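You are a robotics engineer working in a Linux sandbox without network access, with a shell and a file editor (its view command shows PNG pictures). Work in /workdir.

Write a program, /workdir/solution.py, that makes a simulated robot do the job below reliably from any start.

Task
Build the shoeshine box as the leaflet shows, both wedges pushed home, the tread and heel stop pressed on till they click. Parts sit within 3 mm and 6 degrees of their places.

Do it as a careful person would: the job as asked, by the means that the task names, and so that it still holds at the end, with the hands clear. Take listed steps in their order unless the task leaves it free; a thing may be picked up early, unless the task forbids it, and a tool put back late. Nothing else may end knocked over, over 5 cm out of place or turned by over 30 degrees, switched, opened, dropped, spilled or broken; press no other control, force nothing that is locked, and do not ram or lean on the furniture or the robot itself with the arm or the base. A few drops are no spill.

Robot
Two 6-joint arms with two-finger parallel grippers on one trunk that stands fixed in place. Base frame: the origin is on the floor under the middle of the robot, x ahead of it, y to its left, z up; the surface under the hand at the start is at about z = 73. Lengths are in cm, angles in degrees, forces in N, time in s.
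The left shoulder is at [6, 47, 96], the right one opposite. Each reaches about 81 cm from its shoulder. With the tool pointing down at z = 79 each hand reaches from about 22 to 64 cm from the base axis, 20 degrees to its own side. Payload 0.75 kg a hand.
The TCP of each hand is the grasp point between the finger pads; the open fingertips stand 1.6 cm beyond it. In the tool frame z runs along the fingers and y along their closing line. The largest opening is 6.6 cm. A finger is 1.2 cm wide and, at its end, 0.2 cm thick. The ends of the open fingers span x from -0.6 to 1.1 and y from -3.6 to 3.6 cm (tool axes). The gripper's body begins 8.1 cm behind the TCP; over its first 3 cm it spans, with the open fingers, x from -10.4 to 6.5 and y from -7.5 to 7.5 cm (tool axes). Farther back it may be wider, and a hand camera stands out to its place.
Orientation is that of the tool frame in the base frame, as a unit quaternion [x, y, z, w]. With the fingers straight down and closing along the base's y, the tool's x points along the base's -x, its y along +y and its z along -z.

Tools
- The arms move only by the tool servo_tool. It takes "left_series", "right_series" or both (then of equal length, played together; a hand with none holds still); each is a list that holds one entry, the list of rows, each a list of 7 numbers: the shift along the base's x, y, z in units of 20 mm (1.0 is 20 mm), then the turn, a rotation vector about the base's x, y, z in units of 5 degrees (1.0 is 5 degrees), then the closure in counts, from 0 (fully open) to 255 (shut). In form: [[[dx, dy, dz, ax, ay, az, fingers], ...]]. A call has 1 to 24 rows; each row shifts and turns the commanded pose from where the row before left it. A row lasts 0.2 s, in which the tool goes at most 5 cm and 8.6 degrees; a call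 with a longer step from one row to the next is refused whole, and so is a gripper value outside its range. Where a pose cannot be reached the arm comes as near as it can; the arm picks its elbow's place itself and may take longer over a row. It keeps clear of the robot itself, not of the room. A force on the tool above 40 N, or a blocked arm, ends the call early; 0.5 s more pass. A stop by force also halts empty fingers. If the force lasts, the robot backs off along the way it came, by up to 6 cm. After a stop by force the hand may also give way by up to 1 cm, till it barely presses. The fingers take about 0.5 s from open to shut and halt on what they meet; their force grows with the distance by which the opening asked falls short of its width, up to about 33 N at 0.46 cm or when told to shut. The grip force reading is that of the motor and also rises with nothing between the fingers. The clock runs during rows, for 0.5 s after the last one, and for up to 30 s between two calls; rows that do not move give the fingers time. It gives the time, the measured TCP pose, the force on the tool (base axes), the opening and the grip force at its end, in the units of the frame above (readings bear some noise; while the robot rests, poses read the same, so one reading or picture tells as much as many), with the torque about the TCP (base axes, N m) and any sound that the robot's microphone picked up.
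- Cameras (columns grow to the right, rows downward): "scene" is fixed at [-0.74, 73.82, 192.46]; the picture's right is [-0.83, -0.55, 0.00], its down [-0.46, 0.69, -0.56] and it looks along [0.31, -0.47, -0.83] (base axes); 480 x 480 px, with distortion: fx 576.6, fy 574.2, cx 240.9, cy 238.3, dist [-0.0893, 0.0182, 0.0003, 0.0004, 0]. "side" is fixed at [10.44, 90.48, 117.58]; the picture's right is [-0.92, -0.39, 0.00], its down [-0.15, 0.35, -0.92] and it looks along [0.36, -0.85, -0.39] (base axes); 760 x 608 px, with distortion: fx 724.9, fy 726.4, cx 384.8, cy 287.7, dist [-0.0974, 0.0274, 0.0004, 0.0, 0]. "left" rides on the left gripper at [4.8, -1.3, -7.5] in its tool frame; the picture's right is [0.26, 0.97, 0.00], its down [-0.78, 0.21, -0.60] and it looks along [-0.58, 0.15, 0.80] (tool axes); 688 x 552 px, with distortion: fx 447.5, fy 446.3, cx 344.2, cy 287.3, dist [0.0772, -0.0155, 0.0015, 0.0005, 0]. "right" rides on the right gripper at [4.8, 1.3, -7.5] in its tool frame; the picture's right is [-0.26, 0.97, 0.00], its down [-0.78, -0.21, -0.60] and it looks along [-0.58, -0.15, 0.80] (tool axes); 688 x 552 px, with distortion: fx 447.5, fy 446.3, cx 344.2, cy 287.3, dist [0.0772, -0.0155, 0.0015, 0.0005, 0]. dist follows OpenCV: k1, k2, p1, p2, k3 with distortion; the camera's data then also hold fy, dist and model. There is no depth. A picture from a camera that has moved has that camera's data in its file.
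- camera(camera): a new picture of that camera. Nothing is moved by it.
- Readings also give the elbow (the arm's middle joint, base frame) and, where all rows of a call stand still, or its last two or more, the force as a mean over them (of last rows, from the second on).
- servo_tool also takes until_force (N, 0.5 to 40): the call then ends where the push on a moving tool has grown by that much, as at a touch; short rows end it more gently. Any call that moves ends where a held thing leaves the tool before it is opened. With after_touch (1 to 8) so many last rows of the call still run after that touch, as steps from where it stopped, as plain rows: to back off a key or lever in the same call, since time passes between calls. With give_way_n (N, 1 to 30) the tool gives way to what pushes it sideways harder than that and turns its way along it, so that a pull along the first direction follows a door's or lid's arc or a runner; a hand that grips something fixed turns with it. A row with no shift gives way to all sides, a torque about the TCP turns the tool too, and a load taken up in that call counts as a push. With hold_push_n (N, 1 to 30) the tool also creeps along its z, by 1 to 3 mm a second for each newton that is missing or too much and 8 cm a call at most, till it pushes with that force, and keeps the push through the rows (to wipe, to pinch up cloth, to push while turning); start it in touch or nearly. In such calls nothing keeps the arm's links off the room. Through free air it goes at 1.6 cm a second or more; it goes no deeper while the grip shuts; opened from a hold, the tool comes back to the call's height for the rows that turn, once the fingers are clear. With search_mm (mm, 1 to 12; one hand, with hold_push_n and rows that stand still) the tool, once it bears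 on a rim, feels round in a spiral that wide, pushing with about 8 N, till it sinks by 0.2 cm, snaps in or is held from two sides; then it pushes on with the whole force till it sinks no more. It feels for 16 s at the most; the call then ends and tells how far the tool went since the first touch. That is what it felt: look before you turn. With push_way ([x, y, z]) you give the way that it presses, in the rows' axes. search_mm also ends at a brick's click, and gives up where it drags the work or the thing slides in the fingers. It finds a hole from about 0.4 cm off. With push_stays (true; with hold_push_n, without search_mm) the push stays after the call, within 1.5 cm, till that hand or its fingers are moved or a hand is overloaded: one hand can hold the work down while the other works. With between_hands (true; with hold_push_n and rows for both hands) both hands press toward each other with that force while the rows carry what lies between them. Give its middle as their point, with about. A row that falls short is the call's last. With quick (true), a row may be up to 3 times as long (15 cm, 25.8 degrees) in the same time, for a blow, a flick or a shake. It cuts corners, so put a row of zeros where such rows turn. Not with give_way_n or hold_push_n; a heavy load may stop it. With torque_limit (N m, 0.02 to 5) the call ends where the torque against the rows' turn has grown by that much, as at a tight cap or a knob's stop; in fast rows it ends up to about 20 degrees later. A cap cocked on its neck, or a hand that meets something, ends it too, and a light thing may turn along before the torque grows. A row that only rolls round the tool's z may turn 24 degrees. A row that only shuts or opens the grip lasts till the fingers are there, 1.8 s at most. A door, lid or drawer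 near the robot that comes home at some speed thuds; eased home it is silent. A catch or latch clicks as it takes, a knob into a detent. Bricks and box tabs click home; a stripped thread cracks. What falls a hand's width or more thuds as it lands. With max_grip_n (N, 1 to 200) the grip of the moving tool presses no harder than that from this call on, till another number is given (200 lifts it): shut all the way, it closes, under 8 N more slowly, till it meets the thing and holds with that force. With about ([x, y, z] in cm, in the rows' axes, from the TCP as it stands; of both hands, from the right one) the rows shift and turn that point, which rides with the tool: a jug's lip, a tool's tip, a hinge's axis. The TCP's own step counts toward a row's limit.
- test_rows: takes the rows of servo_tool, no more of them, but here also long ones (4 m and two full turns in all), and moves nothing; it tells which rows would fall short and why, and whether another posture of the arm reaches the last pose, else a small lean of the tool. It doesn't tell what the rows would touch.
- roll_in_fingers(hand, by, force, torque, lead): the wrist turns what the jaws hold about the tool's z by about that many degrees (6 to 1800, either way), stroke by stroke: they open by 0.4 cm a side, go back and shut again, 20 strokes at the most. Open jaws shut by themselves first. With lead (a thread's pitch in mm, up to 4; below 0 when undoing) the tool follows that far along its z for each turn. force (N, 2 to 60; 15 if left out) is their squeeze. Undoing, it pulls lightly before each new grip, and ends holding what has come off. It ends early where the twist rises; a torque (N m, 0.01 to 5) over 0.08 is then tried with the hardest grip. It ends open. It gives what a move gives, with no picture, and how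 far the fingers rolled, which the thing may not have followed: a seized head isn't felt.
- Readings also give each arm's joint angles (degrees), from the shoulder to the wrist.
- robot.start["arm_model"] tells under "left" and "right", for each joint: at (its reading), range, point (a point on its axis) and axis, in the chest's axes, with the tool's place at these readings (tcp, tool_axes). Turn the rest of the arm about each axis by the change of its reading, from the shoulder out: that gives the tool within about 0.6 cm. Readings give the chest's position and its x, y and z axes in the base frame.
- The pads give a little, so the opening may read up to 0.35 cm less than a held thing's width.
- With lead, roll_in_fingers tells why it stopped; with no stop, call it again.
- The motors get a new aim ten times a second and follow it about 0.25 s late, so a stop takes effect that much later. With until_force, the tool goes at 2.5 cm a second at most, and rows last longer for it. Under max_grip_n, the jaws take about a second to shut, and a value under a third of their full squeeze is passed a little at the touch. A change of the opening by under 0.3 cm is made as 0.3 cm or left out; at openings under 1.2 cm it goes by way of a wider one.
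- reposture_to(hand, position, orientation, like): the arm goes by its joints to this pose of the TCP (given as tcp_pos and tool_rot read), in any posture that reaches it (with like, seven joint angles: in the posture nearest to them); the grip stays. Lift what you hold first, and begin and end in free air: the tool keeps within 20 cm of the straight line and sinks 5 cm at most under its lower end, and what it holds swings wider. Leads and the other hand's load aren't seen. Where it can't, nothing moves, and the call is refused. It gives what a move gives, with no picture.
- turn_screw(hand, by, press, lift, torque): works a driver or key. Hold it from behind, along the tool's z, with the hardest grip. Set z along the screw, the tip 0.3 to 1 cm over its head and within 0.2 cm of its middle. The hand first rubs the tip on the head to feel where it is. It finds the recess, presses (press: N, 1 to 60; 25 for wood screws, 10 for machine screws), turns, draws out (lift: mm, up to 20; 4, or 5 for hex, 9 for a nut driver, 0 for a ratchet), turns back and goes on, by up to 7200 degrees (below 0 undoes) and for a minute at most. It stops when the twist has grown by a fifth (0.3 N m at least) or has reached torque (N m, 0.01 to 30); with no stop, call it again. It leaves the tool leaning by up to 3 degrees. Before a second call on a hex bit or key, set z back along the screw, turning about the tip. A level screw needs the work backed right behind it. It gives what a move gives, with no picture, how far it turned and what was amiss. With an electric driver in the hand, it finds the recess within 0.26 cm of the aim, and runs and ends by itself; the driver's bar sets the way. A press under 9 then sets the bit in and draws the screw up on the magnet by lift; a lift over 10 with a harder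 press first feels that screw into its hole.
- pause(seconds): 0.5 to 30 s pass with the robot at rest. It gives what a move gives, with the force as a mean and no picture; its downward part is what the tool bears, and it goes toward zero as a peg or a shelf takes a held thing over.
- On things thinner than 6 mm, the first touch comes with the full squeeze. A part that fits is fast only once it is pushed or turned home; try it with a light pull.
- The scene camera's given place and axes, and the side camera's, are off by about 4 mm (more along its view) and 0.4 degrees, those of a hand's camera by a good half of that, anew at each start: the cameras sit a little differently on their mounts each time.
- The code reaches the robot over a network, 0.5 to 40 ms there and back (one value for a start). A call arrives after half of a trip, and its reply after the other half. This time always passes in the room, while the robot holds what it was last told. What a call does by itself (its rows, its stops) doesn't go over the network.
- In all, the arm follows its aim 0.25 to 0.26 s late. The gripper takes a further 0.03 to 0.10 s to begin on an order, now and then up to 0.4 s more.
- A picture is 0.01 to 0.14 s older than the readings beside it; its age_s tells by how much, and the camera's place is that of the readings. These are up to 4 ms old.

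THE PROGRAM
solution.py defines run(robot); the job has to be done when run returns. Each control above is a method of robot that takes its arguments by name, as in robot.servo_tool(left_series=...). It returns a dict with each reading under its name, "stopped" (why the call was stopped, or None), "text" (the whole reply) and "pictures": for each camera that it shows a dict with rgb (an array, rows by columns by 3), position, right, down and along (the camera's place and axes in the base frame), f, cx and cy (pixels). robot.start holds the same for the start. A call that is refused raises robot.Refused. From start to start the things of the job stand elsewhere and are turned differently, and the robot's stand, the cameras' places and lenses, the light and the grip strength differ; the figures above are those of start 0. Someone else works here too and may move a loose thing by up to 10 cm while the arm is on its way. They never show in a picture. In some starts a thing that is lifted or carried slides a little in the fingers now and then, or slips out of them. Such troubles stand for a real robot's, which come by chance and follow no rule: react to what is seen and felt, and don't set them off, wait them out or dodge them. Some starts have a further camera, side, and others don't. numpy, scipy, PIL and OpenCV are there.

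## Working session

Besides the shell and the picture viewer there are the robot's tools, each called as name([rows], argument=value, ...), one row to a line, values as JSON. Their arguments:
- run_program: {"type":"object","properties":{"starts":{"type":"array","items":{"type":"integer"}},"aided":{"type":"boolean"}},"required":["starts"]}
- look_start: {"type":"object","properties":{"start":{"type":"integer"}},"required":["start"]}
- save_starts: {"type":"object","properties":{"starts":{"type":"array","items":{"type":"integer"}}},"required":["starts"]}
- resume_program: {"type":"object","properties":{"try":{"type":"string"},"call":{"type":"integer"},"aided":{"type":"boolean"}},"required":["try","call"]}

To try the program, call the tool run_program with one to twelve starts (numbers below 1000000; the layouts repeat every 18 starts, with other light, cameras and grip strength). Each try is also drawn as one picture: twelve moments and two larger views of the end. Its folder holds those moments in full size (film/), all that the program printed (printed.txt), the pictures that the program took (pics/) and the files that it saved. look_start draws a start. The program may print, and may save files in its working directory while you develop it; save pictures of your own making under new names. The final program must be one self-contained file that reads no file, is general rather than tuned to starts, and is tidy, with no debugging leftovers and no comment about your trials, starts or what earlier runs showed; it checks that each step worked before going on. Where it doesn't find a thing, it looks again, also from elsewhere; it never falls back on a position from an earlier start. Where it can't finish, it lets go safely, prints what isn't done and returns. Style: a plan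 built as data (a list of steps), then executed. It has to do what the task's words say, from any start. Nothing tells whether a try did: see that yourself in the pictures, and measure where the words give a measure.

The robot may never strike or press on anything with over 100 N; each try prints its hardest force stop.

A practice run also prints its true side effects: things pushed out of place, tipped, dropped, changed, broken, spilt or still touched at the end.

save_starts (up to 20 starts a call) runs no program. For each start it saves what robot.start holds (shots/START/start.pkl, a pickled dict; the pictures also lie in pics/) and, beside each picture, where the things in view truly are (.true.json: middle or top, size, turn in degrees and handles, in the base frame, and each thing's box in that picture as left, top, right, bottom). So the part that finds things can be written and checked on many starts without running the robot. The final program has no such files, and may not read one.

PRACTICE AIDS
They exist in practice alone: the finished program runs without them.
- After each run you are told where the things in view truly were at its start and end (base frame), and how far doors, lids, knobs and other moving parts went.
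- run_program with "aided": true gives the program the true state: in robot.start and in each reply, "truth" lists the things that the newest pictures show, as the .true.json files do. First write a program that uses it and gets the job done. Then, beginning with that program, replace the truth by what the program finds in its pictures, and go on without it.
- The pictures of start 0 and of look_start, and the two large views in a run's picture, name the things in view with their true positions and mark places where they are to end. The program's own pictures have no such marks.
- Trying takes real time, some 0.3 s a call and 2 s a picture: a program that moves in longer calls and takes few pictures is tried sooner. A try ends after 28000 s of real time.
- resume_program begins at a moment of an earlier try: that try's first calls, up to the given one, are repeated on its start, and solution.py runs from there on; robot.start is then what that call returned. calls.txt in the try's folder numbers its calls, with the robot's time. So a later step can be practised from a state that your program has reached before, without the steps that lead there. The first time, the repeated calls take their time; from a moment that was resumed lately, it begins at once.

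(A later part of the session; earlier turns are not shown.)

View /tmp/a.png

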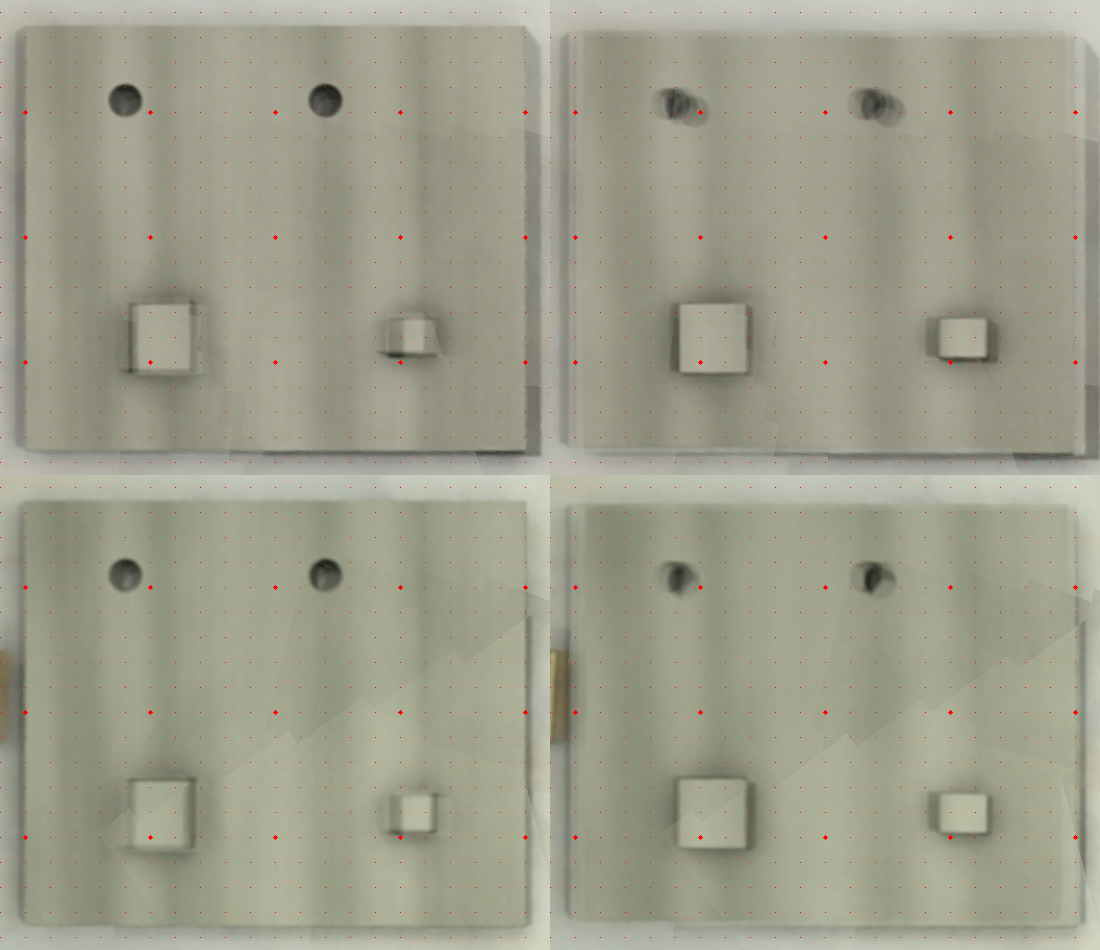

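```bash
cd /workdir; python - <<'EOF'
p='/workdir/src/10_parts.py'; s=open(p).read()
s=s.replace("disc(1.32, -5.7, 5.2), disc(1.32, 2.3, 5.2)","disc(1.32, -6, 5.5), disc(1.32, 2, 5.5)").replace("Prism([oblong(3, 3, -4.2, -4.5)], 1.4, 2.4), Prism([oblong(2.2, 2.2, 6, -4.5)], 1.4, 2.4)","Prism([oblong(2.7, 2.7, -4.5, -4)], 1.4, 2.3), Prism([oblong(1.9, 1.6, 5.5, -4)], 1.4, 2.3)")
open(p,'w').write(s)
EOF
cat > /tmp/t.py <<'EOF'
exec(open('/workdir/dev/lab.py').read())
V,T,cal,pairs=survey_of(17); print([t.truth for t in T if t.kind in(TRAY,)])
D=[Thing(KINDS[n],p) for n,p in pickle.load(open(f'/tmp/det17.pkl','rb'))]; sh=[t for t in T if t.kind is FLOOR][0].middle-[t for t in D if t.kind is FLOOR][0].middle
for t in D: t.pose=shifted(t.pose,sh)
W=load('004_start17',cal)[0]+load('003_start17',cal)[0]; ims=[]
for t in D[-6:]:
    A=nearest_views(W,[t],D,10)
    for w in (14,6): g=Group([t],lying(.2,3,.15,2)); fit(A,[g],D,w,view_spread=3)
    print(t.kind.name,t.middle,t.pose[2,:3],g.support,[round(np.linalg.norm(v.eye-t.middle)) for v in A])
    A.sort(key=lambda v:np.linalg.norm(v.eye-t.middle)+12*unit(v.eye-t.middle)[2])
    if t in (D[-6],D[-4],D[-2],D[-1]):
      for v in A[:3]: ims.append(cv2.resize(crop(v,overlay(v,[t],4,D),t.middle,3.8*447/np.linalg.norm(v.eye-t.middle),4),(400,400),interpolation=cv2.INTER_AREA)[::-1,::-1])
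sheet(ims[3:],3)
EOF
python /tmp/t.py
```

```text
[{'name': 'fittings board', 'centre': [46.5, -31.0, 74.2], 'size': [20.0, 17.0, 2.4], 'yaw': -90.0, 'tilt': 0, 'foot_top_z': [73.0, 75.4]}]
wedge [ 44.31 -10.07  73.72] [ 0.01 -0.    1.  ] 0.9663752236773091 [21, 22, 23, 23, 23, 24, 20, 22, 27, 20]
wedge [ 33.48 -11.72  73.82] [0.01 0.01 1.  ] 0.7826916753680706 [12, 10, 20, 18, 22, 14, 16, 21, 27, 29]
pillar [ 53.76 -11.93  75.67] [-0.    0.01  1.  ] 0.6448037259337954 [14, 16, 20, 20, 22, 22, 23, 23, 25, 37]
pillar [ 47.76 -15.23  75.69] [-0.01 -0.01  1.  ] 0.6700446536754621 [21, 19, 61, 63, 64, 66, 67, 46, 50, 60]
heel stop [ 32.74 -17.75  73.71] [-0.01  1.   -0.01] 0.49589552698680994 [12, 10, 17, 18, 18, 21, 23, 23, 23, 25]
tread [ 25.68 -23.65  74.43] [-0.21 -0.13  0.97] 0.6975775370321085 [12, 10, 24, 21, 25, 18, 23, 23, 24, 24]
```

View /tmp/a.png

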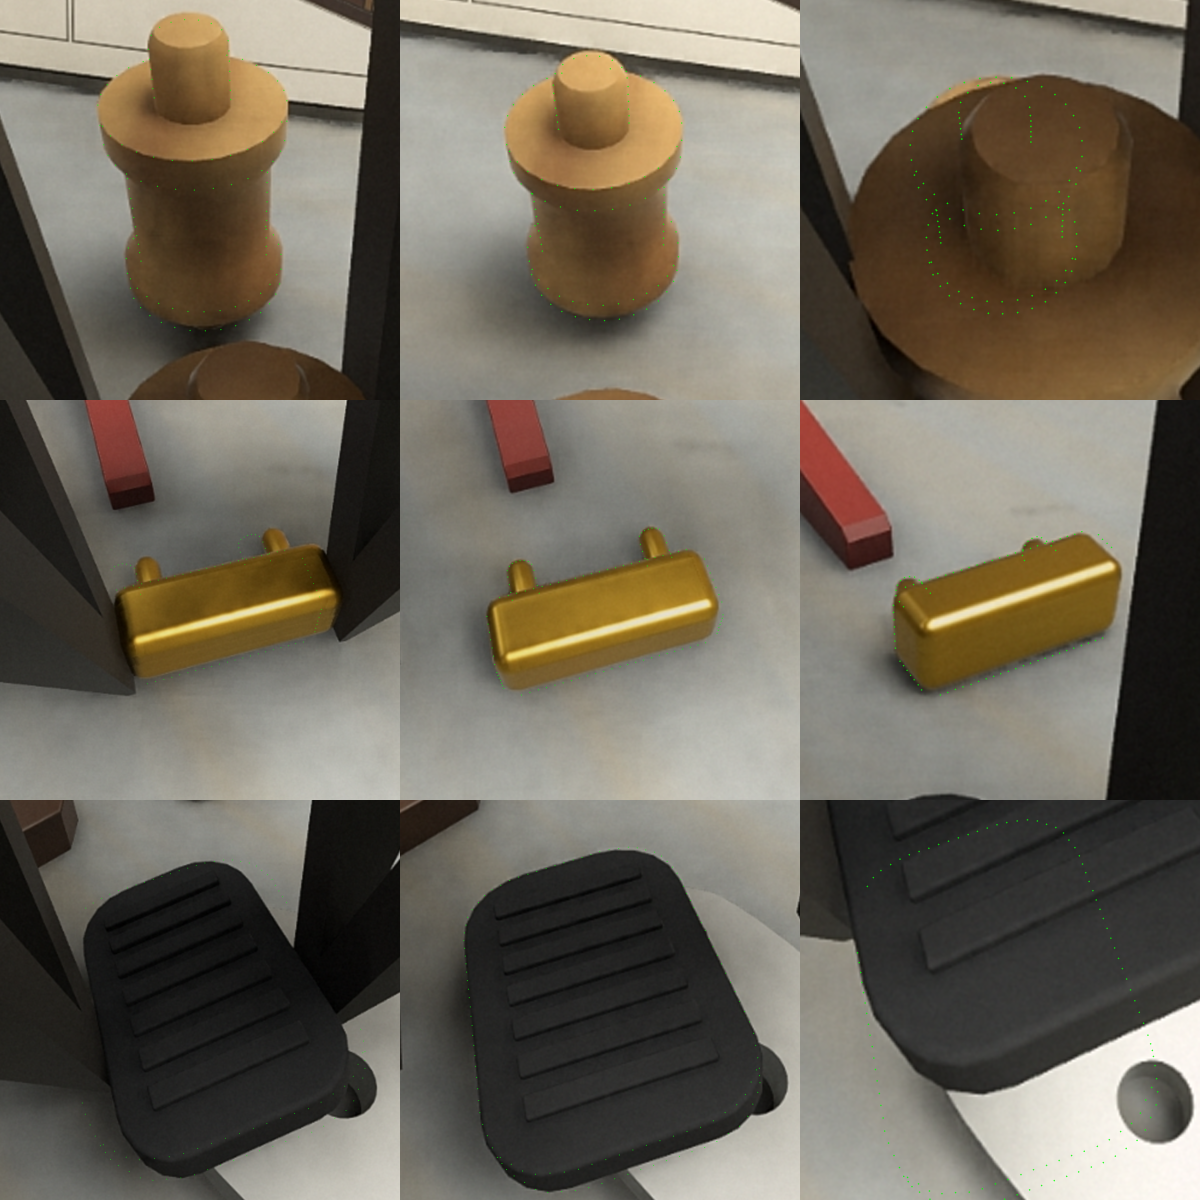

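```bash
cd /workdir; python - <<'EOF'
p='/workdir/src/10_parts.py'; s=open(p).read()
s=s.replace("1.4, 2.3)","1.4, 2.4)").replace('"black", (0, 20, 180))','"black", (0, 180))')
open(p,'w').write(s)
p='/workdir/src/25_finding.py'; s=open(p).read()
i=s.index('def tried(')
s=s[:i]+'''def tried(views, things, known, lift, tilt):
    """Fits a guess to the edges in the views, and says how believable it is then."""
    shaped = [thing for thing in things if thing.kind.colour]
    views, before = [copy.copy(view) for view in nearest_views(views, shaped, known)], shaped[0].pose
    if len(views) < 2:
        return 0.0
    swing = min(25 / shaped[0].kind.reach, 8)
    for scale in (1, 0.4):
        group = Group(shaped, lying(0.3, swing, lift, tilt * swing) * scale)
        fit(views, [group], known + things, 12, view_spread=0.7, most=70)
    for thing in things[len(shaped):]:
        thing.pose = shaped[0].pose @ inverse(before) @ thing.pose
    return group.support * np.mean([len(nearest_views(views, [thing], known)) > 1 for thing in shaped])


def guesses(body, motion, middle, known, free):
    """Poses worth a try for a body that was roughly found, each with how free it is to rise and to tilt."""
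    level = at(*carry(motion, middle)[:2], yaw=heading(motion)) @ at(*-middle[:2])
    for flip in (frame(), at(*middle[:2], yaw=180) @ at(*-middle[:2])):
        yield level @ flip, 0.15, 0.05
        if free:
            lift = next(z for z in np.arange(0, 30, 0.1) if footing(
                Thing(body[0].kind, at(z=z) @ level @ flip @ body[0].pose), known) > -0.05)
            if lift > 0.4:
                yield at(z=lift) @ level @ flip, 0.15, 0.05
            yield motion @ flip, 0.25, 1.0


def find(views, white, bodies, known, free=False):
    """Finds one of the bodies (lists of things, the likeliest first) and returns it where it is, or None."""
    kind = bodies[0][0].kind
    atlas, options = Atlas(views, kind.colour, white, known if kind.colour != "grey" else ()), []
    middles = [np.mean([thing.middle for thing in body if thing.kind.colour == kind.colour], 0) for body in bodies]
    for rank, body in enumerate(bodies):
        alike = [thing for thing in body if thing.kind.colour == kind.colour]
        found = hunt_by_outline(atlas, body[0], known) if kind.colour == "grey" else hunt_by_colour(atlas, alike, free)
        options += [(score, carry(motion, middles[rank]), rank, motion) for motion, score in found if score > 0.15]
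    options.sort(key=lambda option: -option[0])
    best, most = None, 0.45
    for _ in range(6):
        if not options or most > 0.64:
            break
        top, place = options[0][:2]
        here = {option[2]: option[3] for option in options[::-1]
                if np.linalg.norm((option[1] - place)[:2]) < 1.5 and option[0] > 0.7 * top}
        options = [option for option in options if np.linalg.norm((option[1] - place)[:2]) >= 1.5]
        for rank in sorted(here):
            for motion, lift, tilt in guesses(bodies[rank], here[rank], middles[rank], known, free) if most < 0.85 else ():
                things = [Thing(thing.kind, motion @ thing.pose, thing.seat) for thing in bodies[rank]]
                belief = tried(views, things, known, lift, tilt) - 0.03 * (rank > 0) - 0.03 * tilt
                belief -= free * 0.5 * max(abs(footing(things[0], known)) - 0.15, 0)
                note("   option", kind.name, top, belief, things[0].middle, things[0].pose[2, :3])
                if belief > most:
                    best, most = things, belief
    return best
'''
open(p,'w').write(s)
p='/workdir/dev/hooks.py'; s=open(p).read(); s=s.replace("(turn(X,t['tilt']) if k is HEEL else np.eye(3))","(turn(Z,90)@turn(X,t['tilt']) if k is HEEL else np.eye(3))"); open(p,'w').write(s)
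p='/tmp/det.py'; s=open(p).read(); s=s.replace("if t.kind not in(PILLAR,TREAD)","if t.kind not in(PILLAR,TREAD,HEEL)").replace("min(1,abs(t.pose[2,2]))","np.clip(abs(t.pose[2,2]) if t.kind is PILLAR else t.pose[2,2],-1,1)").replace("e[1]>.3 or","e[1]>.75 or").replace("t.kind.twins","t.kind.twins[:4]")
s=s.replace("flush=True)","[k.name for k in KINDS.values() if k.colour and sum(t.kind is k for t in known)<k.count],flush=True)");open(p,'w').write(s)
EOF
python /tmp/det.py "range(0,9)" > /tmp/o1.txt 2>&1 & timeout 570 python /tmp/det.py "range(9,18)"; wait; cat /tmp/o1.txt
```

```text
9 17 t 59 [('heel stop', 1.02, -89.99)] []
10 17 t 46 [] []
11 17 t 44 [] []
12 17 t 66 [('tread', 0.54, -8.27)] []
13 17 t 54 [] []
14 17 t 42 [] []
15 17 t 41 [] []
16 17 t 67 [('tread', 0.45, -8.08)] []
17 17 t 42 [] []
0 17 t 45 [] []
1 17 t 52 [] []
2 17 t 55 [('heel stop', 1.02, -81.09)] []
3 17 t 51 [] []
4 17 t 67 [('heel stop', 0.69, 78.84)] []
5 17 t 42 [] []
6 17 t 39 [] []
7 17 t 48 [] []
8 17 t 51 [] []
```

```bash
cd /workdir
python - <<'EOF'
p='/workdir/src/15_body.py'; s=open(p).read()
s=s.replace('FINGER_LEVELS = np.array([(1.6, -0.35','TIP = 1.7\nFINGER_LEVELS = np.array([(TIP, -0.35').replace('finger_points([1.6, 1.1,','finger_points([TIP, 1.1,')
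open(p,'w').write(s)

p='/workdir/src/25_finding.py'; s=open(p).read()
s=s.replace('''def find(views, white, bodies, known, free=False):
    """Finds one of the bodies (lists of things, the likeliest first) and returns it where it is, or None."""
    kind = bodies[0][0].kind
''','''def find(views, white, bodies, known, free=False, hint=None):
    """Finds one of the bodies (lists of things, the likeliest first) and returns it where it is, or None.

    A hint is the body where it was last seen.
    """
    kind, best, most = bodies[0][0].kind, None, 0.45
    if hint:
        things = [copy.copy(thing) for thing in hint]
        belief = tried(views, things, known, 0.1, 0.3 if free else 0.05, free)
        note("   hint", kind.name, belief, things[0].middle - hint[0].middle)
        if belief > (0.8 if kind.reach < 4 else 0.62):
            return things
        if belief > most:
            best, most = things, belief
''')
s=s.replace('''    best, most = None, 0.45
    for _ in range(6):
        if not options or most > 0.64:
            break
''','''    for tries in range(6):
        if not options or (tries and most > 0.64):
            break
''')
s=s.replace('''                belief = tried(views, things, known, lift, tilt) - 0.03 * (rank > 0) - 0.03 * tilt
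                belief -= free * 0.5 * max(abs(footing(things[0], known)) - 0.15, 0)
                note("   option", kind.name, top, belief, things[0].middle, things[0].pose[2, :3])
                if belief > most:
                    best, most = things, belief
''','''                belief = tried(views, things, known, lift, tilt, free) - 0.03 * (rank > 0) - 0.03 * tilt
                if belief > most:
                    best, most = things, belief
    note("   found", kind.name, most, best and best[0].middle, best and best[0].pose[2, :3])
''')
s=s.replace('def tried(views, things, known, lift, tilt):','def tried(views, things, known, lift, tilt, free):')
s=s.replace('''    return group.support * np.mean([len(nearest_views(views, [thing], known)) > 1 for thing in shaped])
''','''    shown = np.mean([len(nearest_views(views, [thing], known)) > 1 for thing in shaped])
    return group.support * shown - (0.5 * max(abs(footing(things[0], known)) - 0.15, 0) if free else 0)
''')
s+='''

def lying_ways(kind):
    return [[Thing(kind, kind.resting(rest))] for rest in kind.rests]


class Clutter:
    """The room taken by whatever else stands about: textured things, and anything low away from the kit."""

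    CORNER, SIZE = np.array([0, -90, TABLE]), (110, 180, 50)

    def __init__(self, views, pairs, things, white):
        self.rim = cv2.convexHull(np.vstack([thing.skin[:, :2] for thing in things]).astype(np.float32))
        points, miss, sine = meetings(np.array([view.pose for view in views]), pairs)
        points = points[(np.abs(miss) < 0.003) & (sine > 0.12) & (points[:, 2] > TABLE + 1)]
        points = points[cKDTree(points).query_ball_point(points, 0.5, return_length=True) > 2]
        points = points[(np.min([thing.distance(points) for thing in things], 0) > 1.5) & (self.inside(points) < 5)]
        cells = np.stack(np.meshgrid(*map(np.arange, self.SIZE[:2]), indexing="ij"), -1).reshape(-1, 2)
        height = np.minimum(0.9 * (-self.inside(cells + self.CORNER[:2]) - 7), 12).reshape(self.SIZE[:2])
        height[:19] = -1
        cells = np.round(points - self.CORNER).astype(int)
        cells = cells[((cells >= 0) & (cells < self.SIZE)).all(1) & (points[:, 0] > 22)]
        np.maximum.at(height, (cells[:, 0], cells[:, 1]), cells[:, 2])
        self.field = distance_transform_edt(np.arange(self.SIZE[2]) > height[..., None]) - 1.5
        self.dark = Atlas(views, "black", white, things).level(0)

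    def inside(self, points):
        """How far points lie inside the outline of the kit as it was first found."""
        return np.array([cv2.pointPolygonTest(self.rim, (float(p[0]), float(p[1])), True) for p in points])

    def firm(self, points):
        """Which points lie over the table top that is known to be there."""
        cells = np.round((points[:, :2] - MAP_CORNER[:2]) / CELL).astype(int).clip(0, np.subtract(MAP_SIZE[:2], 1))
        return (self.inside(points) > -1) & (self.dark[cells[:, 1], cells[:, 0]] < 0.55)

    def distance(self, points):
        cells = np.round(points - self.CORNER).astype(int).clip(0, np.subtract(self.SIZE, 1))
        return self.field[cells[..., 0], cells[..., 1], cells[..., 2]]
'''
open(p,'w').write(s)
p='/workdir/src/00_geometry.py'; s=open(p).read()
s=s.replace('from scipy.optimize','from scipy.ndimage import distance_transform_edt\nfrom scipy.optimize'); open(p,'w').write(s)

p='/workdir/src/30_motion.py'; s=open(p).read()
i=s.index('class Arm:'); j=s.index('    def aims_along')
s=s[:i]+'''class Arm:
    """What is known of one arm: its readings, the pose it was last told, and what it holds."""

    def __init__(self, side, calibration):
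        self.side, self.calibration, self.nominal = side, calibration, Linkage(side)
        self.q = self.opening = self.aim = self.held = self.grasp = self.grip = None
        self.closure, self.trim, self.adrift = 0, np.zeros(6), True

    @property
    def linkage(self):
        return self.calibration[self.side]

    @property
    def tool(self):
        return self.linkage.forward(self.q)

    def solve(self, tool):
        return self.linkage.solve(tool)

    def read(self, reply):
        rotation = Rotation.from_quat(reply[self.side + "_tool_rot"]).as_matrix()
        self.q = self.nominal.solve(frame(rotation, reply[self.side + "_tcp_pos"]))
        joints = np.delete(reply[self.side + "_joint angles"], 2)
        if not np.abs(self.q - joints).max() < 0.3:
            self.q = joints
        self.opening = reply[self.side + "_opening"]
        if self.held:
            self.held.pose = self.tool @ self.grasp

    def aim_for(self, q, way=0.0):
        """The pose to ask for, so that joints that are going this way (-1 to 1 each) come to read q."""
        load = -self.nominal.twists(q, carry(self.nominal.forward(q), -12 * Z))[2]
        lag = SAG[0] + SAG[1] * load - way * (FRICTION[0] + FRICTION[1] * np.abs(load)) + self.trim
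        return self.nominal.forward(q - lag)

'''+s[j:]
s=s.replace("{side: np.zeros(12) for side in SIDES}","{side: Linkage(side) for side in SIDES}").replace("(a.reading, a.opening)","(a.q, a.opening)").replace("forward(arm.side, arm.reading)","arm.nominal.forward(arm.q)")
s=s.replace("solve(arm.side, ","arm.solve(")
s=s.replace('''        self.reply = robot.start
''','''        self.reply, self.heard = robot.start, []
''').replace('''            arm.read(self.reply)
        return self.reply
''','''            arm.read(self.reply)
        self.heard += [f"{key} {value}" for key, value in self.reply.items() if "sound" in key or "hear" in key]
        return self.reply
''')
s=s.replace('''    def follow(self, arm, path, dwell=0):
        """Goes through free air along a path of joint angles."""
''','''    def follow(self, arm, path, dwell=0):
        """Goes along a path of joint angles on which nothing should stop the arm."""
''')
open(p,'w').write(s)

p='/workdir/src/40_planning.py'; s=open(p).read()
s=s.replace('TIP_CORNERS = np.array([(-0.35, 0, 1.6), (0.8, 0, 1.6)])','TIP_CORNERS = np.array([(-0.35, 0, TIP), (0.8, 0, TIP)])')
i=s.index('ALL_ROUND ='); j=s.index('# ---------------------------------------------------------------- room to move')
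s=s[:i]+'''def nipping(closing, width, middle, depth, cost=0.0):
    """Grasps from all round that end with the fingertips a little beyond a point."""
    choices = grasps(closing, width, [(*middle, 0)], leans=np.arange(-180, 180, 7.5), cost=cost)
    return [Grasp(g.pose @ at(z=PAD[2] - TIP + depth), g.width, g.opening, g.cost) for g in choices]


GRASPS = {
    END: grasps(X, 3.0, [(0, 0, 15.6, 0)]) + grasps(Y, 1.2, [(0, 0, 14.4, 0), (0, 0, 11.5, 0.5)]),
    SIDE: grasps(Y, 0.9, spaced((0, -1.5, 1.5, -6.5, 6.5), 5.4, 0.4)),
    DIVIDER: grasps(Y, 0.9, spaced((0, -2, 2, -3.5, 3.5), 5.4, 0.3)),
    BRIDGE: grasps(Y, 5.5, spaced((0, -1.5, 1.5, -3, 3), 0, 1), lowest=0.2),
    WEDGE: grasps(Y, 1.0, [(-2.3, 0, 0, 0), (-0.8, 0, 0, 0)], lowest=0.2)
    + grasps(X, 5.6, [(0, 0, 0, 0)], lowest=0.15, leans=LEANS[4:-4], cost=4)
    + nipping(X, 5.6, (0, 0, 0.4), 0.0, 12),
    PILLAR: nipping(Y, 3.0, (0, 0, 2.6), 0.9) + nipping(Y, 3.0, (0, 0, 3.2), 0.7, 1),
    FOOTREST: grasps(Y, 4.0, [(-1.0, 0, 0, 0)], lowest=0.18),
    TREAD: grasps(Y, 4.4, [(0, 0, 0, 0)], lowest=0.1) + grasps(Y, 4.4, [(0, 0, 0, 0)], lowest=0.3, gap=0.4, cost=3)
    + grasps(X, 6.2, [(0, 0, 0, 0)], lowest=0.1, cost=5) + nipping(X, 6.2, (0, 0, 0.35), 0.5, 12),
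    HEEL: nipping(X, 4.0, (0, 0, 0.8), 0.3) + nipping(X, 4.0, (0, 0, 0.85), 0.0, 2) + nipping(Y, 1.4, (0, 0, 0.7), 0.45, 1),
}
STRIP_GRASPS = grasps(X, 1.84, spaced((-13.08, 13.08), 0, 0), lowest=0.5, leans=LEANS[3:-3], gap=0.35)


'''+s[j:]
s=s.replace('''def strain(arm, q):
    """How near joint angles come to the arm's limits: 0 when easy, endless when beyond them."""
    q = q - arm.calibration[arm.side][:6]
''','''def strain(q):
    """How near joint angles come to the arm's limits: 0 when easy, endless when beyond them."""
''').replace('strain(arm, ','strain(')
s=s.replace('''    def gaps(self, balls, things, table=True):
        """For each set of balls, the least gap to the things, the clutter, the robot's stand and the table."""
        centres, radii = balls[..., :3].reshape(-1, 3), balls[..., 3].ravel()
        gap = np.minimum(centres[:, 2] - radii - TABLE + 0.3, FAR) if table else np.full(len(radii), FAR)
''','''    def gaps(self, balls, things):
        """For each set of balls, the least gap to the things, the clutter, the robot's stand and the table."""
        centres, radii = balls[..., :3].reshape(-1, 3), balls[..., 3].ravel()
        gap = np.minimum(centres[:, 2] - radii - TABLE, FAR)
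''').replace('self.clutter(centres)','self.clutter.distance(centres)')
s=s.replace('forward(arm.side, ','arm.linkage.forward(').replace('solve(arm.side, ','arm.solve(').replace('link_balls(arm.side, ','link_balls(arm.linkage, ').replace('shoulder(arm.side)','arm.linkage.shoulder')
s=s.replace('def stepped(side, stops):','def stepped(arm, stops):').replace('apart(forward(side, start), forward(side, end))[0]','apart(*arm.linkage.forward(np.array([start, end])))[0]').replace('stepped(arm.side, way)','stepped(arm, way)')
s=s.replace('''        cost[kept] += np.where(gap > 0.04, 20 * np.maximum(0.4 - gap, 0), np.inf)''','''        cost[kept] += np.where(gap > 0.04, 12 * np.maximum(0.35 - gap, 0), np.inf)''')
s=s.replace('def vantages(scene, arm, other, point, distances):','def vantages(scene, arm, other, point, distances):').replace('''    q = arm.solve(eye @ inverse(frame(turn(Y, -24), camera_mount(arm.side)[:3, 3])))''','''    q = arm.solve(eye @ inverse(frame(turn(Y, -24), (4.8, 1.3 * arm.linkage.sign, -7.5))))''')
open(p,'w').write(s)
EOF
cat > src/50_workshop.py <<'EOF'


# ---------------------------------------------------------------- hands and eyes together

SURVEY = np.array([
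    (-25, 5, 95, 10, 110, -30), (25, -15, 120, -45, 65, -105), (45, 0, 115, -60, 65, -110), (60, 5, 100, -45, 45, -110),
    (45, 10, 85, -25, 65, -130), (55, 30, 55, -30, 75, -125), (10, 5, 90, 10, 110, 0), (55, 35, 50, 20, 105, 50),
    (35, 30, 50, 30, 90, 100), (0, -30, 125, 35, 80, 75), (0, 0, 100, 40, 65, 70)], float)
LIFT, ABOVE_ALL = 4.5, 107.0
FLAT_KINDS = (FLOOR, BRIDGE, TRAY, FOOTREST)
PART_KINDS = (BRIDGE, FOOTREST, SIDE, DIVIDER, END, WEDGE, PILLAR, HEEL, TREAD)


def note(*words):
    pass


class Workshop:
    """The robot with what it knows of the table, and its basic skills."""

    def __init__(self, robot):
        self.rig, self.scene = Rig(robot), Scene()
        self.arms = list(self.rig.arms.values())
        self.lens, self.white, self.site, self.reserved = {}, None, None, []

    @property
    def box(self):
        return [thing for thing in self.scene.things if thing.seat is not None]

    def loose(self, *kinds):
        return [thing for thing in self.scene.of(*(kinds or PART_KINDS)) if thing.seat is None]

    def go(self, arm, goal, dwell=0):
        """Goes to joint angles if there is a free way, and says whether there was one."""
        path = route(self.scene, arm, goal, self.rig.other(arm)) if np.isfinite(goal).all() else None
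        if path is not None:
            self.rig.follow(arm, path, dwell)
            if arm.adrift:
                self.rig.anchor(arm)
        return path is not None

    def travel(self, arm, tool):
        other = self.rig.other(arm)
        if not (self.go(arm, arm.solve(tool), 1) or (self.go(other, PARK) and self.go(arm, arm.solve(tool), 1))):
            raise Trouble(f"the {arm.side} arm finds no way")

    def park(self, arm):
        if np.abs(arm.q - PARK).max() > 8 and not self.go(arm, PARK):
            raise Trouble(f"the {arm.side} arm finds no way back")

    def picture(self, arm):
        self.lens[arm.side] = self.rig.picture(arm)
        return self.lens[arm.side]

    def first_survey(self):
        """Looks over the table from high up, calibrates the arms on what is seen, and finds the kit."""
        rig, views = self.rig, []
        for arm in self.arms:
            rig.slide(arm, frame(arm.tool[:3, :3], (*arm.tool[:2, 3], ABOVE_ALL)), 2)
            rig.follow(arm, stepped(arm, [arm.q, PARK]))
            rig.anchor(arm)
        for arm in self.arms:
            for q in SURVEY:
                rig.follow(arm, stepped(arm, [arm.q, q]), dwell=2)
                views.append(self.picture(arm))
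            rig.follow(arm, stepped(arm, [arm.q, PARK]))
        self.understand(views)

    def understand(self, views):
        calibration, pairs = self.rig.calibration, matched_spots(views)
        calibration.update(calibrate_by_texture(views, pairs))
        for view in views:
            view.calibrate(calibration)
        self.white, known = whites(views), []
        for body in [stocked_rack(), *(lying_ways(kind)[0] for kind in FLAT_KINDS)]:
            for thing, level in zip(find(views, self.white, [body], known) or [], body):
                known.append(Thing(thing.kind, at(*thing.pose[:2, 3], level.pose[2, 3], heading(thing.pose))))
        if len(known) < 8:
            raise Trouble("the kit is not found")
        for width in (12, 6):
            groups = [Group([thing], lying(0.25, 1.0, 0.02, 0.05)) for thing in known if thing.kind.colour]
            fit(views, groups, known, width, width / 12, calibration, most=80)
            for view in views:
                view.calibrate(calibration)
        self.scene.things = known
        self.find_missing(views, [])
        self.scene.clutter = Clutter(views, pairs, self.scene.things, self.white)

    def find_missing(self, views, hints):
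        for kind in dict.fromkeys(FLAT_KINDS + PART_KINDS):
            old = [[thing] for thing in hints if thing.kind is kind]
            for _ in range(kind.count - len(self.scene.of(kind))):
                self.scene.things += find(views, self.white, lying_ways(kind), self.scene.things,
                                          kind in PART_KINDS, old.pop() if old else None) or []

    def survey(self):
        """Looks over the whole table again with the hands that are free, and takes stock of everything."""
        views = []
        for arm in self.arms:
            self.park(arm)
        for arm in self.arms:
            if not arm.held:
                self.rig.grip(arm, WIDEST)
                views += [self.picture(arm) for q in SURVEY if self.go(arm, q, 2)]
                self.park(arm)
        held, rack = [arm.held for arm in self.arms if arm.held], self.scene.of(RACK)
        stocked = [thing for thing in self.loose(SIDE, DIVIDER, END) if thing not in held and thing.pose[2, 2] > 0.98
                   and any(r.distance(thing.middle[None] * (1, 1, 0) + TABLE * Z) < 0.1 for r in rack)]
        hints = self.scene.but(*held, *self.box, *rack)
        bodies, self.scene.things = [self.box, stocked + rack], held
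        for body in filter(None, bodies):
            found = find(views, self.white, [body], self.scene.things, hint=body) if body[0].kind.colour else None
            groups = [Group([thing], lying(0.08, 0.5, 0.06, 0.4)) for thing in found or [] if thing.kind.colour]
            if groups:
                fit([copy.copy(view) for view in views], groups, self.scene.things + found, 6, 0.7, most=80)
            gone = [group.things[0] for group in groups if group.support < 0.4 and group.seen > 60]
            note("   stock", [(g.things[0].kind.name, round(g.support, 2), int(g.seen)) for g in groups])
            self.scene.things += [thing for thing in found or (rack if body[-1] in rack else []) if thing not in gone]
        self.find_missing(views, hints)

    def look(self, arm, targets, point, count, views=(), distances=(18, 24, 30)):
        """Adds pictures from those places that tell most about the targets near a point."""
        other, views = self.rig.other(arm), list(views)
        self.rig.grip(arm, WIDEST)
        postures, costs = vantages(self.scene, arm, other, point, distances)
        some = np.random.default_rng(int(self.rig.reply["clock"])).permutation(len(costs))[:45]
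        postures, costs = postures[some], costs[some]

        def told(view):
            return np.array([telling(view, thing, self.scene.things, point) for thing in targets])

        gains = np.array([told(self.lens[arm.side].imagined(
            {arm.side: (q, WIDEST), other.side: (other.q, other.opening)}, self.rig.calibration)) for q in postures])
        known, wanted = np.eye(6) * 25 + sum(map(told, views)), len(views) + count
        for _ in range(min(len(costs), count + 4)):
            doubts = np.trace(np.linalg.inv(known + gains), axis1=-1, axis2=-2)
            best = np.argmin(np.log(doubts).mean(1) + 0.12 * costs)
            costs[best] = np.inf
            if self.go(arm, postures[best], 2):
                views.append(self.picture(arm))
                known = known + gains[best]
            if len(views) == wanted:
                break
        return views

    def inspect(self, thing, slack=1.5, arm=None):
        """Looks closely at a loose thing, which may be off by the slack, and learns exactly how it lies."""
        arm = arm or min((a for a in self.arms if not a.held), key=lambda a: np.linalg.norm(a.linkage.shoulder - thing.middle))
        other = self.rig.other(arm)
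        if np.linalg.norm(other.tool[:3, 3] - thing.middle) < 32:
            self.park(other)
        views = self.look(arm, [thing], thing.middle, 3, distances=(18, 24, 30) if slack < 2 else (26, 32, 38))
        found = len(views) > 1 and find(views, self.white, lying_ways(thing.kind), self.scene.but(thing),
                                        thing.kind is not FLOOR and thing.pose[2, 2] * thing.kind.half[2] < 3, [thing])
        if not found or np.linalg.norm(found[0].middle - thing.middle) > slack:
            raise Trouble(f"the {thing.kind.name} is not where it was")
        thing.pose = min(found[0].pose @ thing.kind.twins, key=lambda pose: apart(pose, thing.pose)[1])

    def measure(self, views, groups, width=12):
        """Fits the groups to the views. What is held is taken to ride with its hand from view to view."""
        for view in views:
            view.calibrate(self.rig.calibration)
            view.drift = {arm.held: view.arms[arm.side].tool @ inverse(arm.tool) for arm in self.arms if arm.held}
        before = [group.things[0].pose for group in groups]
        fit(views, groups, self.scene.things, width)
        for arm in self.arms:
            if arm.held:
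                arm.grasp = inverse(arm.tool) @ arm.held.pose
        for group, pose in zip(groups, before):
            note("  fit", group.things[0].kind.name, len(group.things), "views", len(views), "seen %d support %.2f" % (
                group.seen, group.support), twist_to(pose, group.things[0].pose))

    def in_hand(self, arm, shift=0.2, swing=2.5):
        """How a held part may sit otherwise than thought: least along the jaws, and swung most about them."""
        short = np.clip(5 / arm.held.kind.reach, 0.7, 1.6)
        return Group([arm.held], spread(arm.tool, (shift, 0.05, shift), short * swing * np.array([0.5, 1, 0.5])),
                     carry(arm.tool, PAD))

    def reach_for(self, arm, thing, grasp):
        """Closes the fingers on a thing, after a last look from just above it."""
        rig, before = self.rig, thing.pose
        self.travel(arm, backed(thing.pose @ grasp.pose))
        group = Group([thing], lying(0.08, 3 / thing.kind.reach, 0.06, 2 / thing.kind.reach))
        self.measure([self.picture(arm)], [group])
        if group.support < 0.3 and group.seen > 15:
            thing.pose = before
            raise Trouble(f"the {thing.kind.name} is not where it was")
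        rig.grip(arm, grasp.opening)
        goal = thing.pose @ grasp.pose
        rig.settle(arm, backed(goal, 2.8), within=(0.12, 0.12, 0.3))
        rig.settle(arm, backed(goal, 0.5), within=(0.12, 0.12, 0.2), step=0.7, tries=3)
        rig.settle(arm, goal, within=(0.15, 0.15, 0.1), step=0.4, tries=2)
        note("  at grasp", twist_to(goal, arm.tool))
        rig.grip(arm, 0)
        note("  closed", arm.opening, grasp.width, twist_to(goal, arm.tool))
        arm.grip = grasp
        if not -0.45 < arm.opening - grasp.width < 0.25:
            self.let_go(arm)
            raise Trouble(f"the fingers missed the {thing.kind.name}")
        miss = inverse(arm.tool) @ goal
        squared = frame(spin(spin_of(miss[:3, :3]) * Y), miss[:3, 3] * (1, 0, 1))
        arm.held, arm.grasp = thing, squared @ inverse(grasp.pose)

    def take(self, arm, thing, grasp):
        self.reach_for(arm, thing, grasp)
        self.rig.slide(arm, shifted(arm.tool, 1.0 * Z), 0.35)
        self.rig.slide(arm, shifted(arm.tool, (LIFT - 1) * Z), 0.8)
        self.check_grip(arm)

    def check_grip(self, arm):
        if arm.opening < arm.grip.width - 0.6:
            raise Trouble(f"the {arm.held.kind.name} slipped out of the {arm.side} hand")

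    def let_go(self, arm):
        arm.held = None
        self.rig.grip(arm, arm.grip.opening)
        self.rig.slide(arm, backed(arm.tool), 0.8)

    def set_down(self, arm, pose):
        part = arm.held
        self.travel(arm, shifted(pose, 3 * Z) @ inverse(arm.grasp))
        self.check_grip(arm)
        self.measure([self.picture(arm)], [self.in_hand(arm, 0.1, 2)])
        goal = pose @ inverse(arm.grasp)
        self.rig.settle(arm, shifted(goal, 0.6 * Z), within=(0.2, 0.2, 0.15))
        self.rig.slide(arm, shifted(goal, -0.05 * Z), 0.25)
        part.pose = pose
        self.let_go(arm)
EOF
cat > src/55_making_room.py <<'EOF'


# ---------------------------------------------------------------- moving loose parts about

EASY_ENOUGH = 16


def transfer_costs(shop, arm, kind, pose, shifts, things, choices=None):
    """For each grasp, the cost of holding a part in a pose, and the twin of that pose in which it is least."""
    poses = pose @ kind.twins
    costs = hold_costs(shop.scene, arm, choices or GRASPS[kind], poses, shifts, things)
    return costs.min(0), poses[costs.argmin(0)]


@dataclass
class Transfer:
    """A way to move a part: the poses in which the grasp takes it and gives it."""
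    cost: float = np.inf
    arm: Arm = None
    grasp: Grasp = None
    start: np.ndarray = None
    end: np.ndarray = None


def best_transfer(shop, part, pose, shifts, around=None, then=None):
    """The cheapest way to bring a part to a pose, with these things around it at first and then."""
    kind, best = part.kind, Transfer()
    around = shop.scene.but(part) if around is None else around
    legs = ((part.pose, [LIFT * Z], around + [part]), (pose, shifts, (around if then is None else then) + [Thing(kind, pose)]))
    for arm in shop.arms:
        rough = sum(transfer_costs(shop, arm, kind, p, s, None)[0] for p, s, _ in legs) + [g.cost for g in GRASPS[kind]]
        choices = [GRASPS[kind][k] for k in np.argsort(rough)[:600 // len(kind.twins)] if rough[k] < best.cost]
        if choices:
            (taking, starts), (giving, ends) = (transfer_costs(shop, arm, kind, *leg, choices) for leg in legs)
            costs = taking + giving + [grasp.cost for grasp in choices]
            g = costs.argmin()
            if costs[g] < best.cost:
                best = Transfer(costs[g], arm, choices[g], starts[g], ends[g])
    return best


def pick_up(shop, part, transfer, pose):
    """Takes a part, and names its pose so that the transfer ends with it in this pose."""
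    part.pose = transfer.start
    note(" grasp", transfer.arm.side, part.kind.name, transfer.cost, transfer.grasp.width, (transfer.start @ transfer.grasp.pose)[:3, 2], (transfer.end @ transfer.grasp.pose)[:3, 2], transfer.arm.solve(transfer.end @ transfer.grasp.pose))
    shop.take(transfer.arm, part, transfer.grasp)
    twin = inverse(transfer.end) @ pose
    part.pose, transfer.arm.grasp = part.pose @ twin, transfer.arm.grasp @ twin


def gap_between(things, others):
    skin = np.vstack([thing.skin for thing in things])
    return min((other.distance(skin).min() for other in others), default=np.inf)


def free_places(shop, part):
    """Poses in which a part can lie safely and out of the way, and a cost for how cramped each is."""
    kind, trays = part.kind, shop.scene.of(TRAY)
    others, random = shop.scene.but(part, *trays) + shop.reserved, np.random.default_rng(0)
    rests = {HEEL: kind.rests[:2], PILLAR: kind.rests[:2]}.get(kind, kind.rests[:1])
    count = 4000 if kind.reach > 5 else 1000
    poses = at(*random.uniform((24, -50), (60, 45), (count, 2)).T, 0, random.uniform(0, 360, count)) @ random.choice(
        [kind.resting(rest) for rest in rests], count)
    outline_points = kind.skin[::len(kind.skin) // 40 + 1]
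    points = carry(poses, outline_points)
    gap = shop.scene.gaps(specks(points.reshape(-1, 3) * (1, 1, 0) + (TABLE + 1) * Z).reshape(count, -1, 4), others, False)
    for tray in trays:
        reach = (np.abs(carry(inverse(tray.pose), points)[..., :2]) - TRAY.half[:2]).max(-1)
        on_top = (reach.max(1) < -0.5) & (kind is not PILLAR)
        poses[on_top, 2, 3] += TRAY.prisms[0].high
        blocks = np.min([prism.distance(carry(inverse(tray.pose), points.reshape(-1, 3) * (1, 1, 0) + (TABLE + 2) * Z))
                         for prism in TRAY.prisms[1:]], 0).reshape(count, -1).min(1)
        gap = np.minimum(gap, np.where(on_top, blocks + 0.5, reach.min(1)))
    kept = [k for k in np.flatnonzero(gap > 1.2) if shop.scene.clutter.firm(points[k, ::4]).all()]
    poses, cost = poses[kept], 1.5 * (FAR - gap[kept]) + 5 * (kind is TREAD) + 5 * (kind is PILLAR) * (poses[kept, 2, 2] < 0.5)
    if kind is TREAD:
        stands = [Thing(kind, tray.pose @ at(-4.5, -4, 2.4, yaw)) for tray in trays for yaw in (0, 20, 70, 90, 110, 160)]
        for stand in stands:
            if gap_between([stand], others) > 1:
                poses, cost = np.vstack([poses, stand.pose[None]]), np.r_[cost, 0]
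    return poses, cost


def best_stop(shop, part, pose, shifts, then):
    """The best place to put a part down, such that it can be brought from there to a pose; with the whole cost."""
    kind, (places, cramped) = part.kind, free_places(shop, part)
    rough = np.zeros((2, len(places)))
    for k, leg in enumerate(((part.pose, [LIFT * Z], shop.scene.things), (pose, shifts, then))):
        totals = [np.full(len(places), np.inf)]
        for arm in shop.arms:
            costs = transfer_costs(shop, arm, kind, *leg)[0] + [grasp.cost for grasp in GRASPS[kind]]
            kept = [g for g in np.argsort(costs)[:40] if np.isfinite(costs[g])]
            for twin in kind.twins[::len(kind.twins) // 8 + 1] if kept and len(places) else ():
                held = hold_costs(shop.scene, arm, [GRASPS[kind][g] for g in kept], places @ twin, [])
                totals.append((held + costs[kept]).min(1))
        rough[k] = np.min(totals, 0)
    best, rough = (np.inf, None, None), cramped + rough[0] + np.minimum(rough[1], 30)
    for k in np.argsort(rough)[:10]:
        if rough[k] < best[0]:
            first = best_transfer(shop, part, places[k], [3 * Z])
            second = best_transfer(shop, Thing(kind, places[k]), pose, shifts, then)
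            best = min(best, (cramped[k] + first.cost + min(second.cost, 30), first, places[k]), key=lambda b: b[0])
    return best


def best_rake(shop, part):
    """The best straight push by the fingertips that brings a part into the open: cost, arm, poses, opening, shift."""
    others, best = shop.scene.but(part), (np.inf,)
    long = part.kind.reach > 5
    across = part.pose[:3, 1] if abs(part.pose[2, 1]) < 0.7 else part.pose[:3, 2]
    ways = [unit(across * (s, s, 0)) for s in (1, -1)] if long else turn(Z, np.arange(0, 360, 30)) @ X
    opening, skin = (6.0 if long else 1.6), part.skin
    for way, far in itertools.product(ways, (3, 5, 8)):
        moved = [Thing(part.kind, shifted(part.pose, way * far * k / 3)) for k in (1, 2, 3)]
        if (gap_between(moved, others + shop.reserved) < min(0.5, gap_between([part], others + shop.reserved))
                or not shop.scene.clutter.firm(moved[-1].skin[::8]).all()):
            continue
        after = min(transfer_costs(shop, arm, part.kind, moved[-1].pose, [LIFT * Z], others + moved[-1:])[0].min() for arm in shop.arms)
        if not after < best[0]:
            continue
        back = ((skin - part.middle) @ way).min()
        side = np.cross(Z, way)
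        starts = np.array([pointing(turn(side, lean) @ -Z, sign * side, part.middle + way * (back - 1.9), skin[:, 2].min() + 0.3)
                           for lean in range(-30, 46, 15) for sign in (1, -1)])
        for arm in shop.arms:
            q = arm.solve(np.stack([backed(starts), starts, shifted(starts, way * (far + 1.3)), backed(shifted(starts, way * far))]))
            costs = strain(q).max(0) + after + far / 4
            for k in np.argsort(costs):
                if costs[k] < best[0] and min(shop.scene.room(arm, q[:2, k], opening, others + [part]).min(),
                                              shop.scene.room(arm, q[2:, k], opening, others).min()) > 0.2:
                    best = (costs[k], arm, starts[k], opening, way * far)
    return best


def rake(shop, part, arm, start, opening, shift):
    note(" rake", part.kind.name, arm.side, shift)
    shop.rig.grip(arm, opening)
    shop.travel(arm, backed(start))
    shop.rig.settle(arm, start, within=(0.3, 0.3, 0.12), step=0.7)
    shop.rig.slide(arm, shifted(start, shift + 1.3 * unit(shift)), 0.3)
    shop.rig.slide(arm, shifted(start, shift + 0.5 * unit(shift)), 0.4)
    shop.rig.slide(arm, backed(arm.tool), 0.8)
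    part.pose = shifted(part.pose, shift)
    shop.inspect(part, 5)


def lying_on(shop, thing):
    return [other for other in shop.loose() if other is not thing and other.middle[2] > thing.middle[2] + 0.2
            and gap_between([other], [thing]) < 0.3]


def bring_within_reach(shop, part, pose, shifts, then=None, must_move=False, waiting=()):
    """Uncovers a part and moves it about till one grasp can bring it to a pose. Returns that transfer.

    With the things that stand around then, this is done ahead of time.
    """
    if part in waiting:
        raise Trouble(f"the {part.kind.name} is hemmed in")
    for other in lying_on(shop, part):
        move_aside(shop, other, (*waiting, part))
    for _ in range(6):
        around = shop.scene.but(part) if then is None else then
        shop.inspect(part)
        direct = best_transfer(shop, part, pose, shifts, around)
        if direct.cost < EASY_ENOUGH and not must_move:
            return direct
        cost, transfer, place = best_stop(shop, part, pose, shifts, around)
        note(" direct", direct.cost, "stop", cost)
        if direct.cost < cost + 4 and not must_move:
            return direct
        if transfer and transfer.arm:
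            pick_up(shop, part, transfer, place)
            shop.set_down(transfer.arm, place)
            must_move = False
            continue
        cost, *push = best_rake(shop, part)
        if push:
            rake(shop, part, *push)
            must_move = must_move and gap_between([part], shop.reserved) < 0.5
            continue
        near = sorted((gap_between([other], [part]) + other.kind.reach / 5, k) for k, other in enumerate(shop.loose())
                      if other is not part and other not in waiting and other.kind not in (SIDE, DIVIDER, END))
        if not near or near[0][0] > 7:
            break
        move_aside(shop, shop.loose()[near[0][1]], (*waiting, part))
    raise Trouble(f"no grasp takes the {part.kind.name} where it has to go")
EOF
```

```text
(no output)
```

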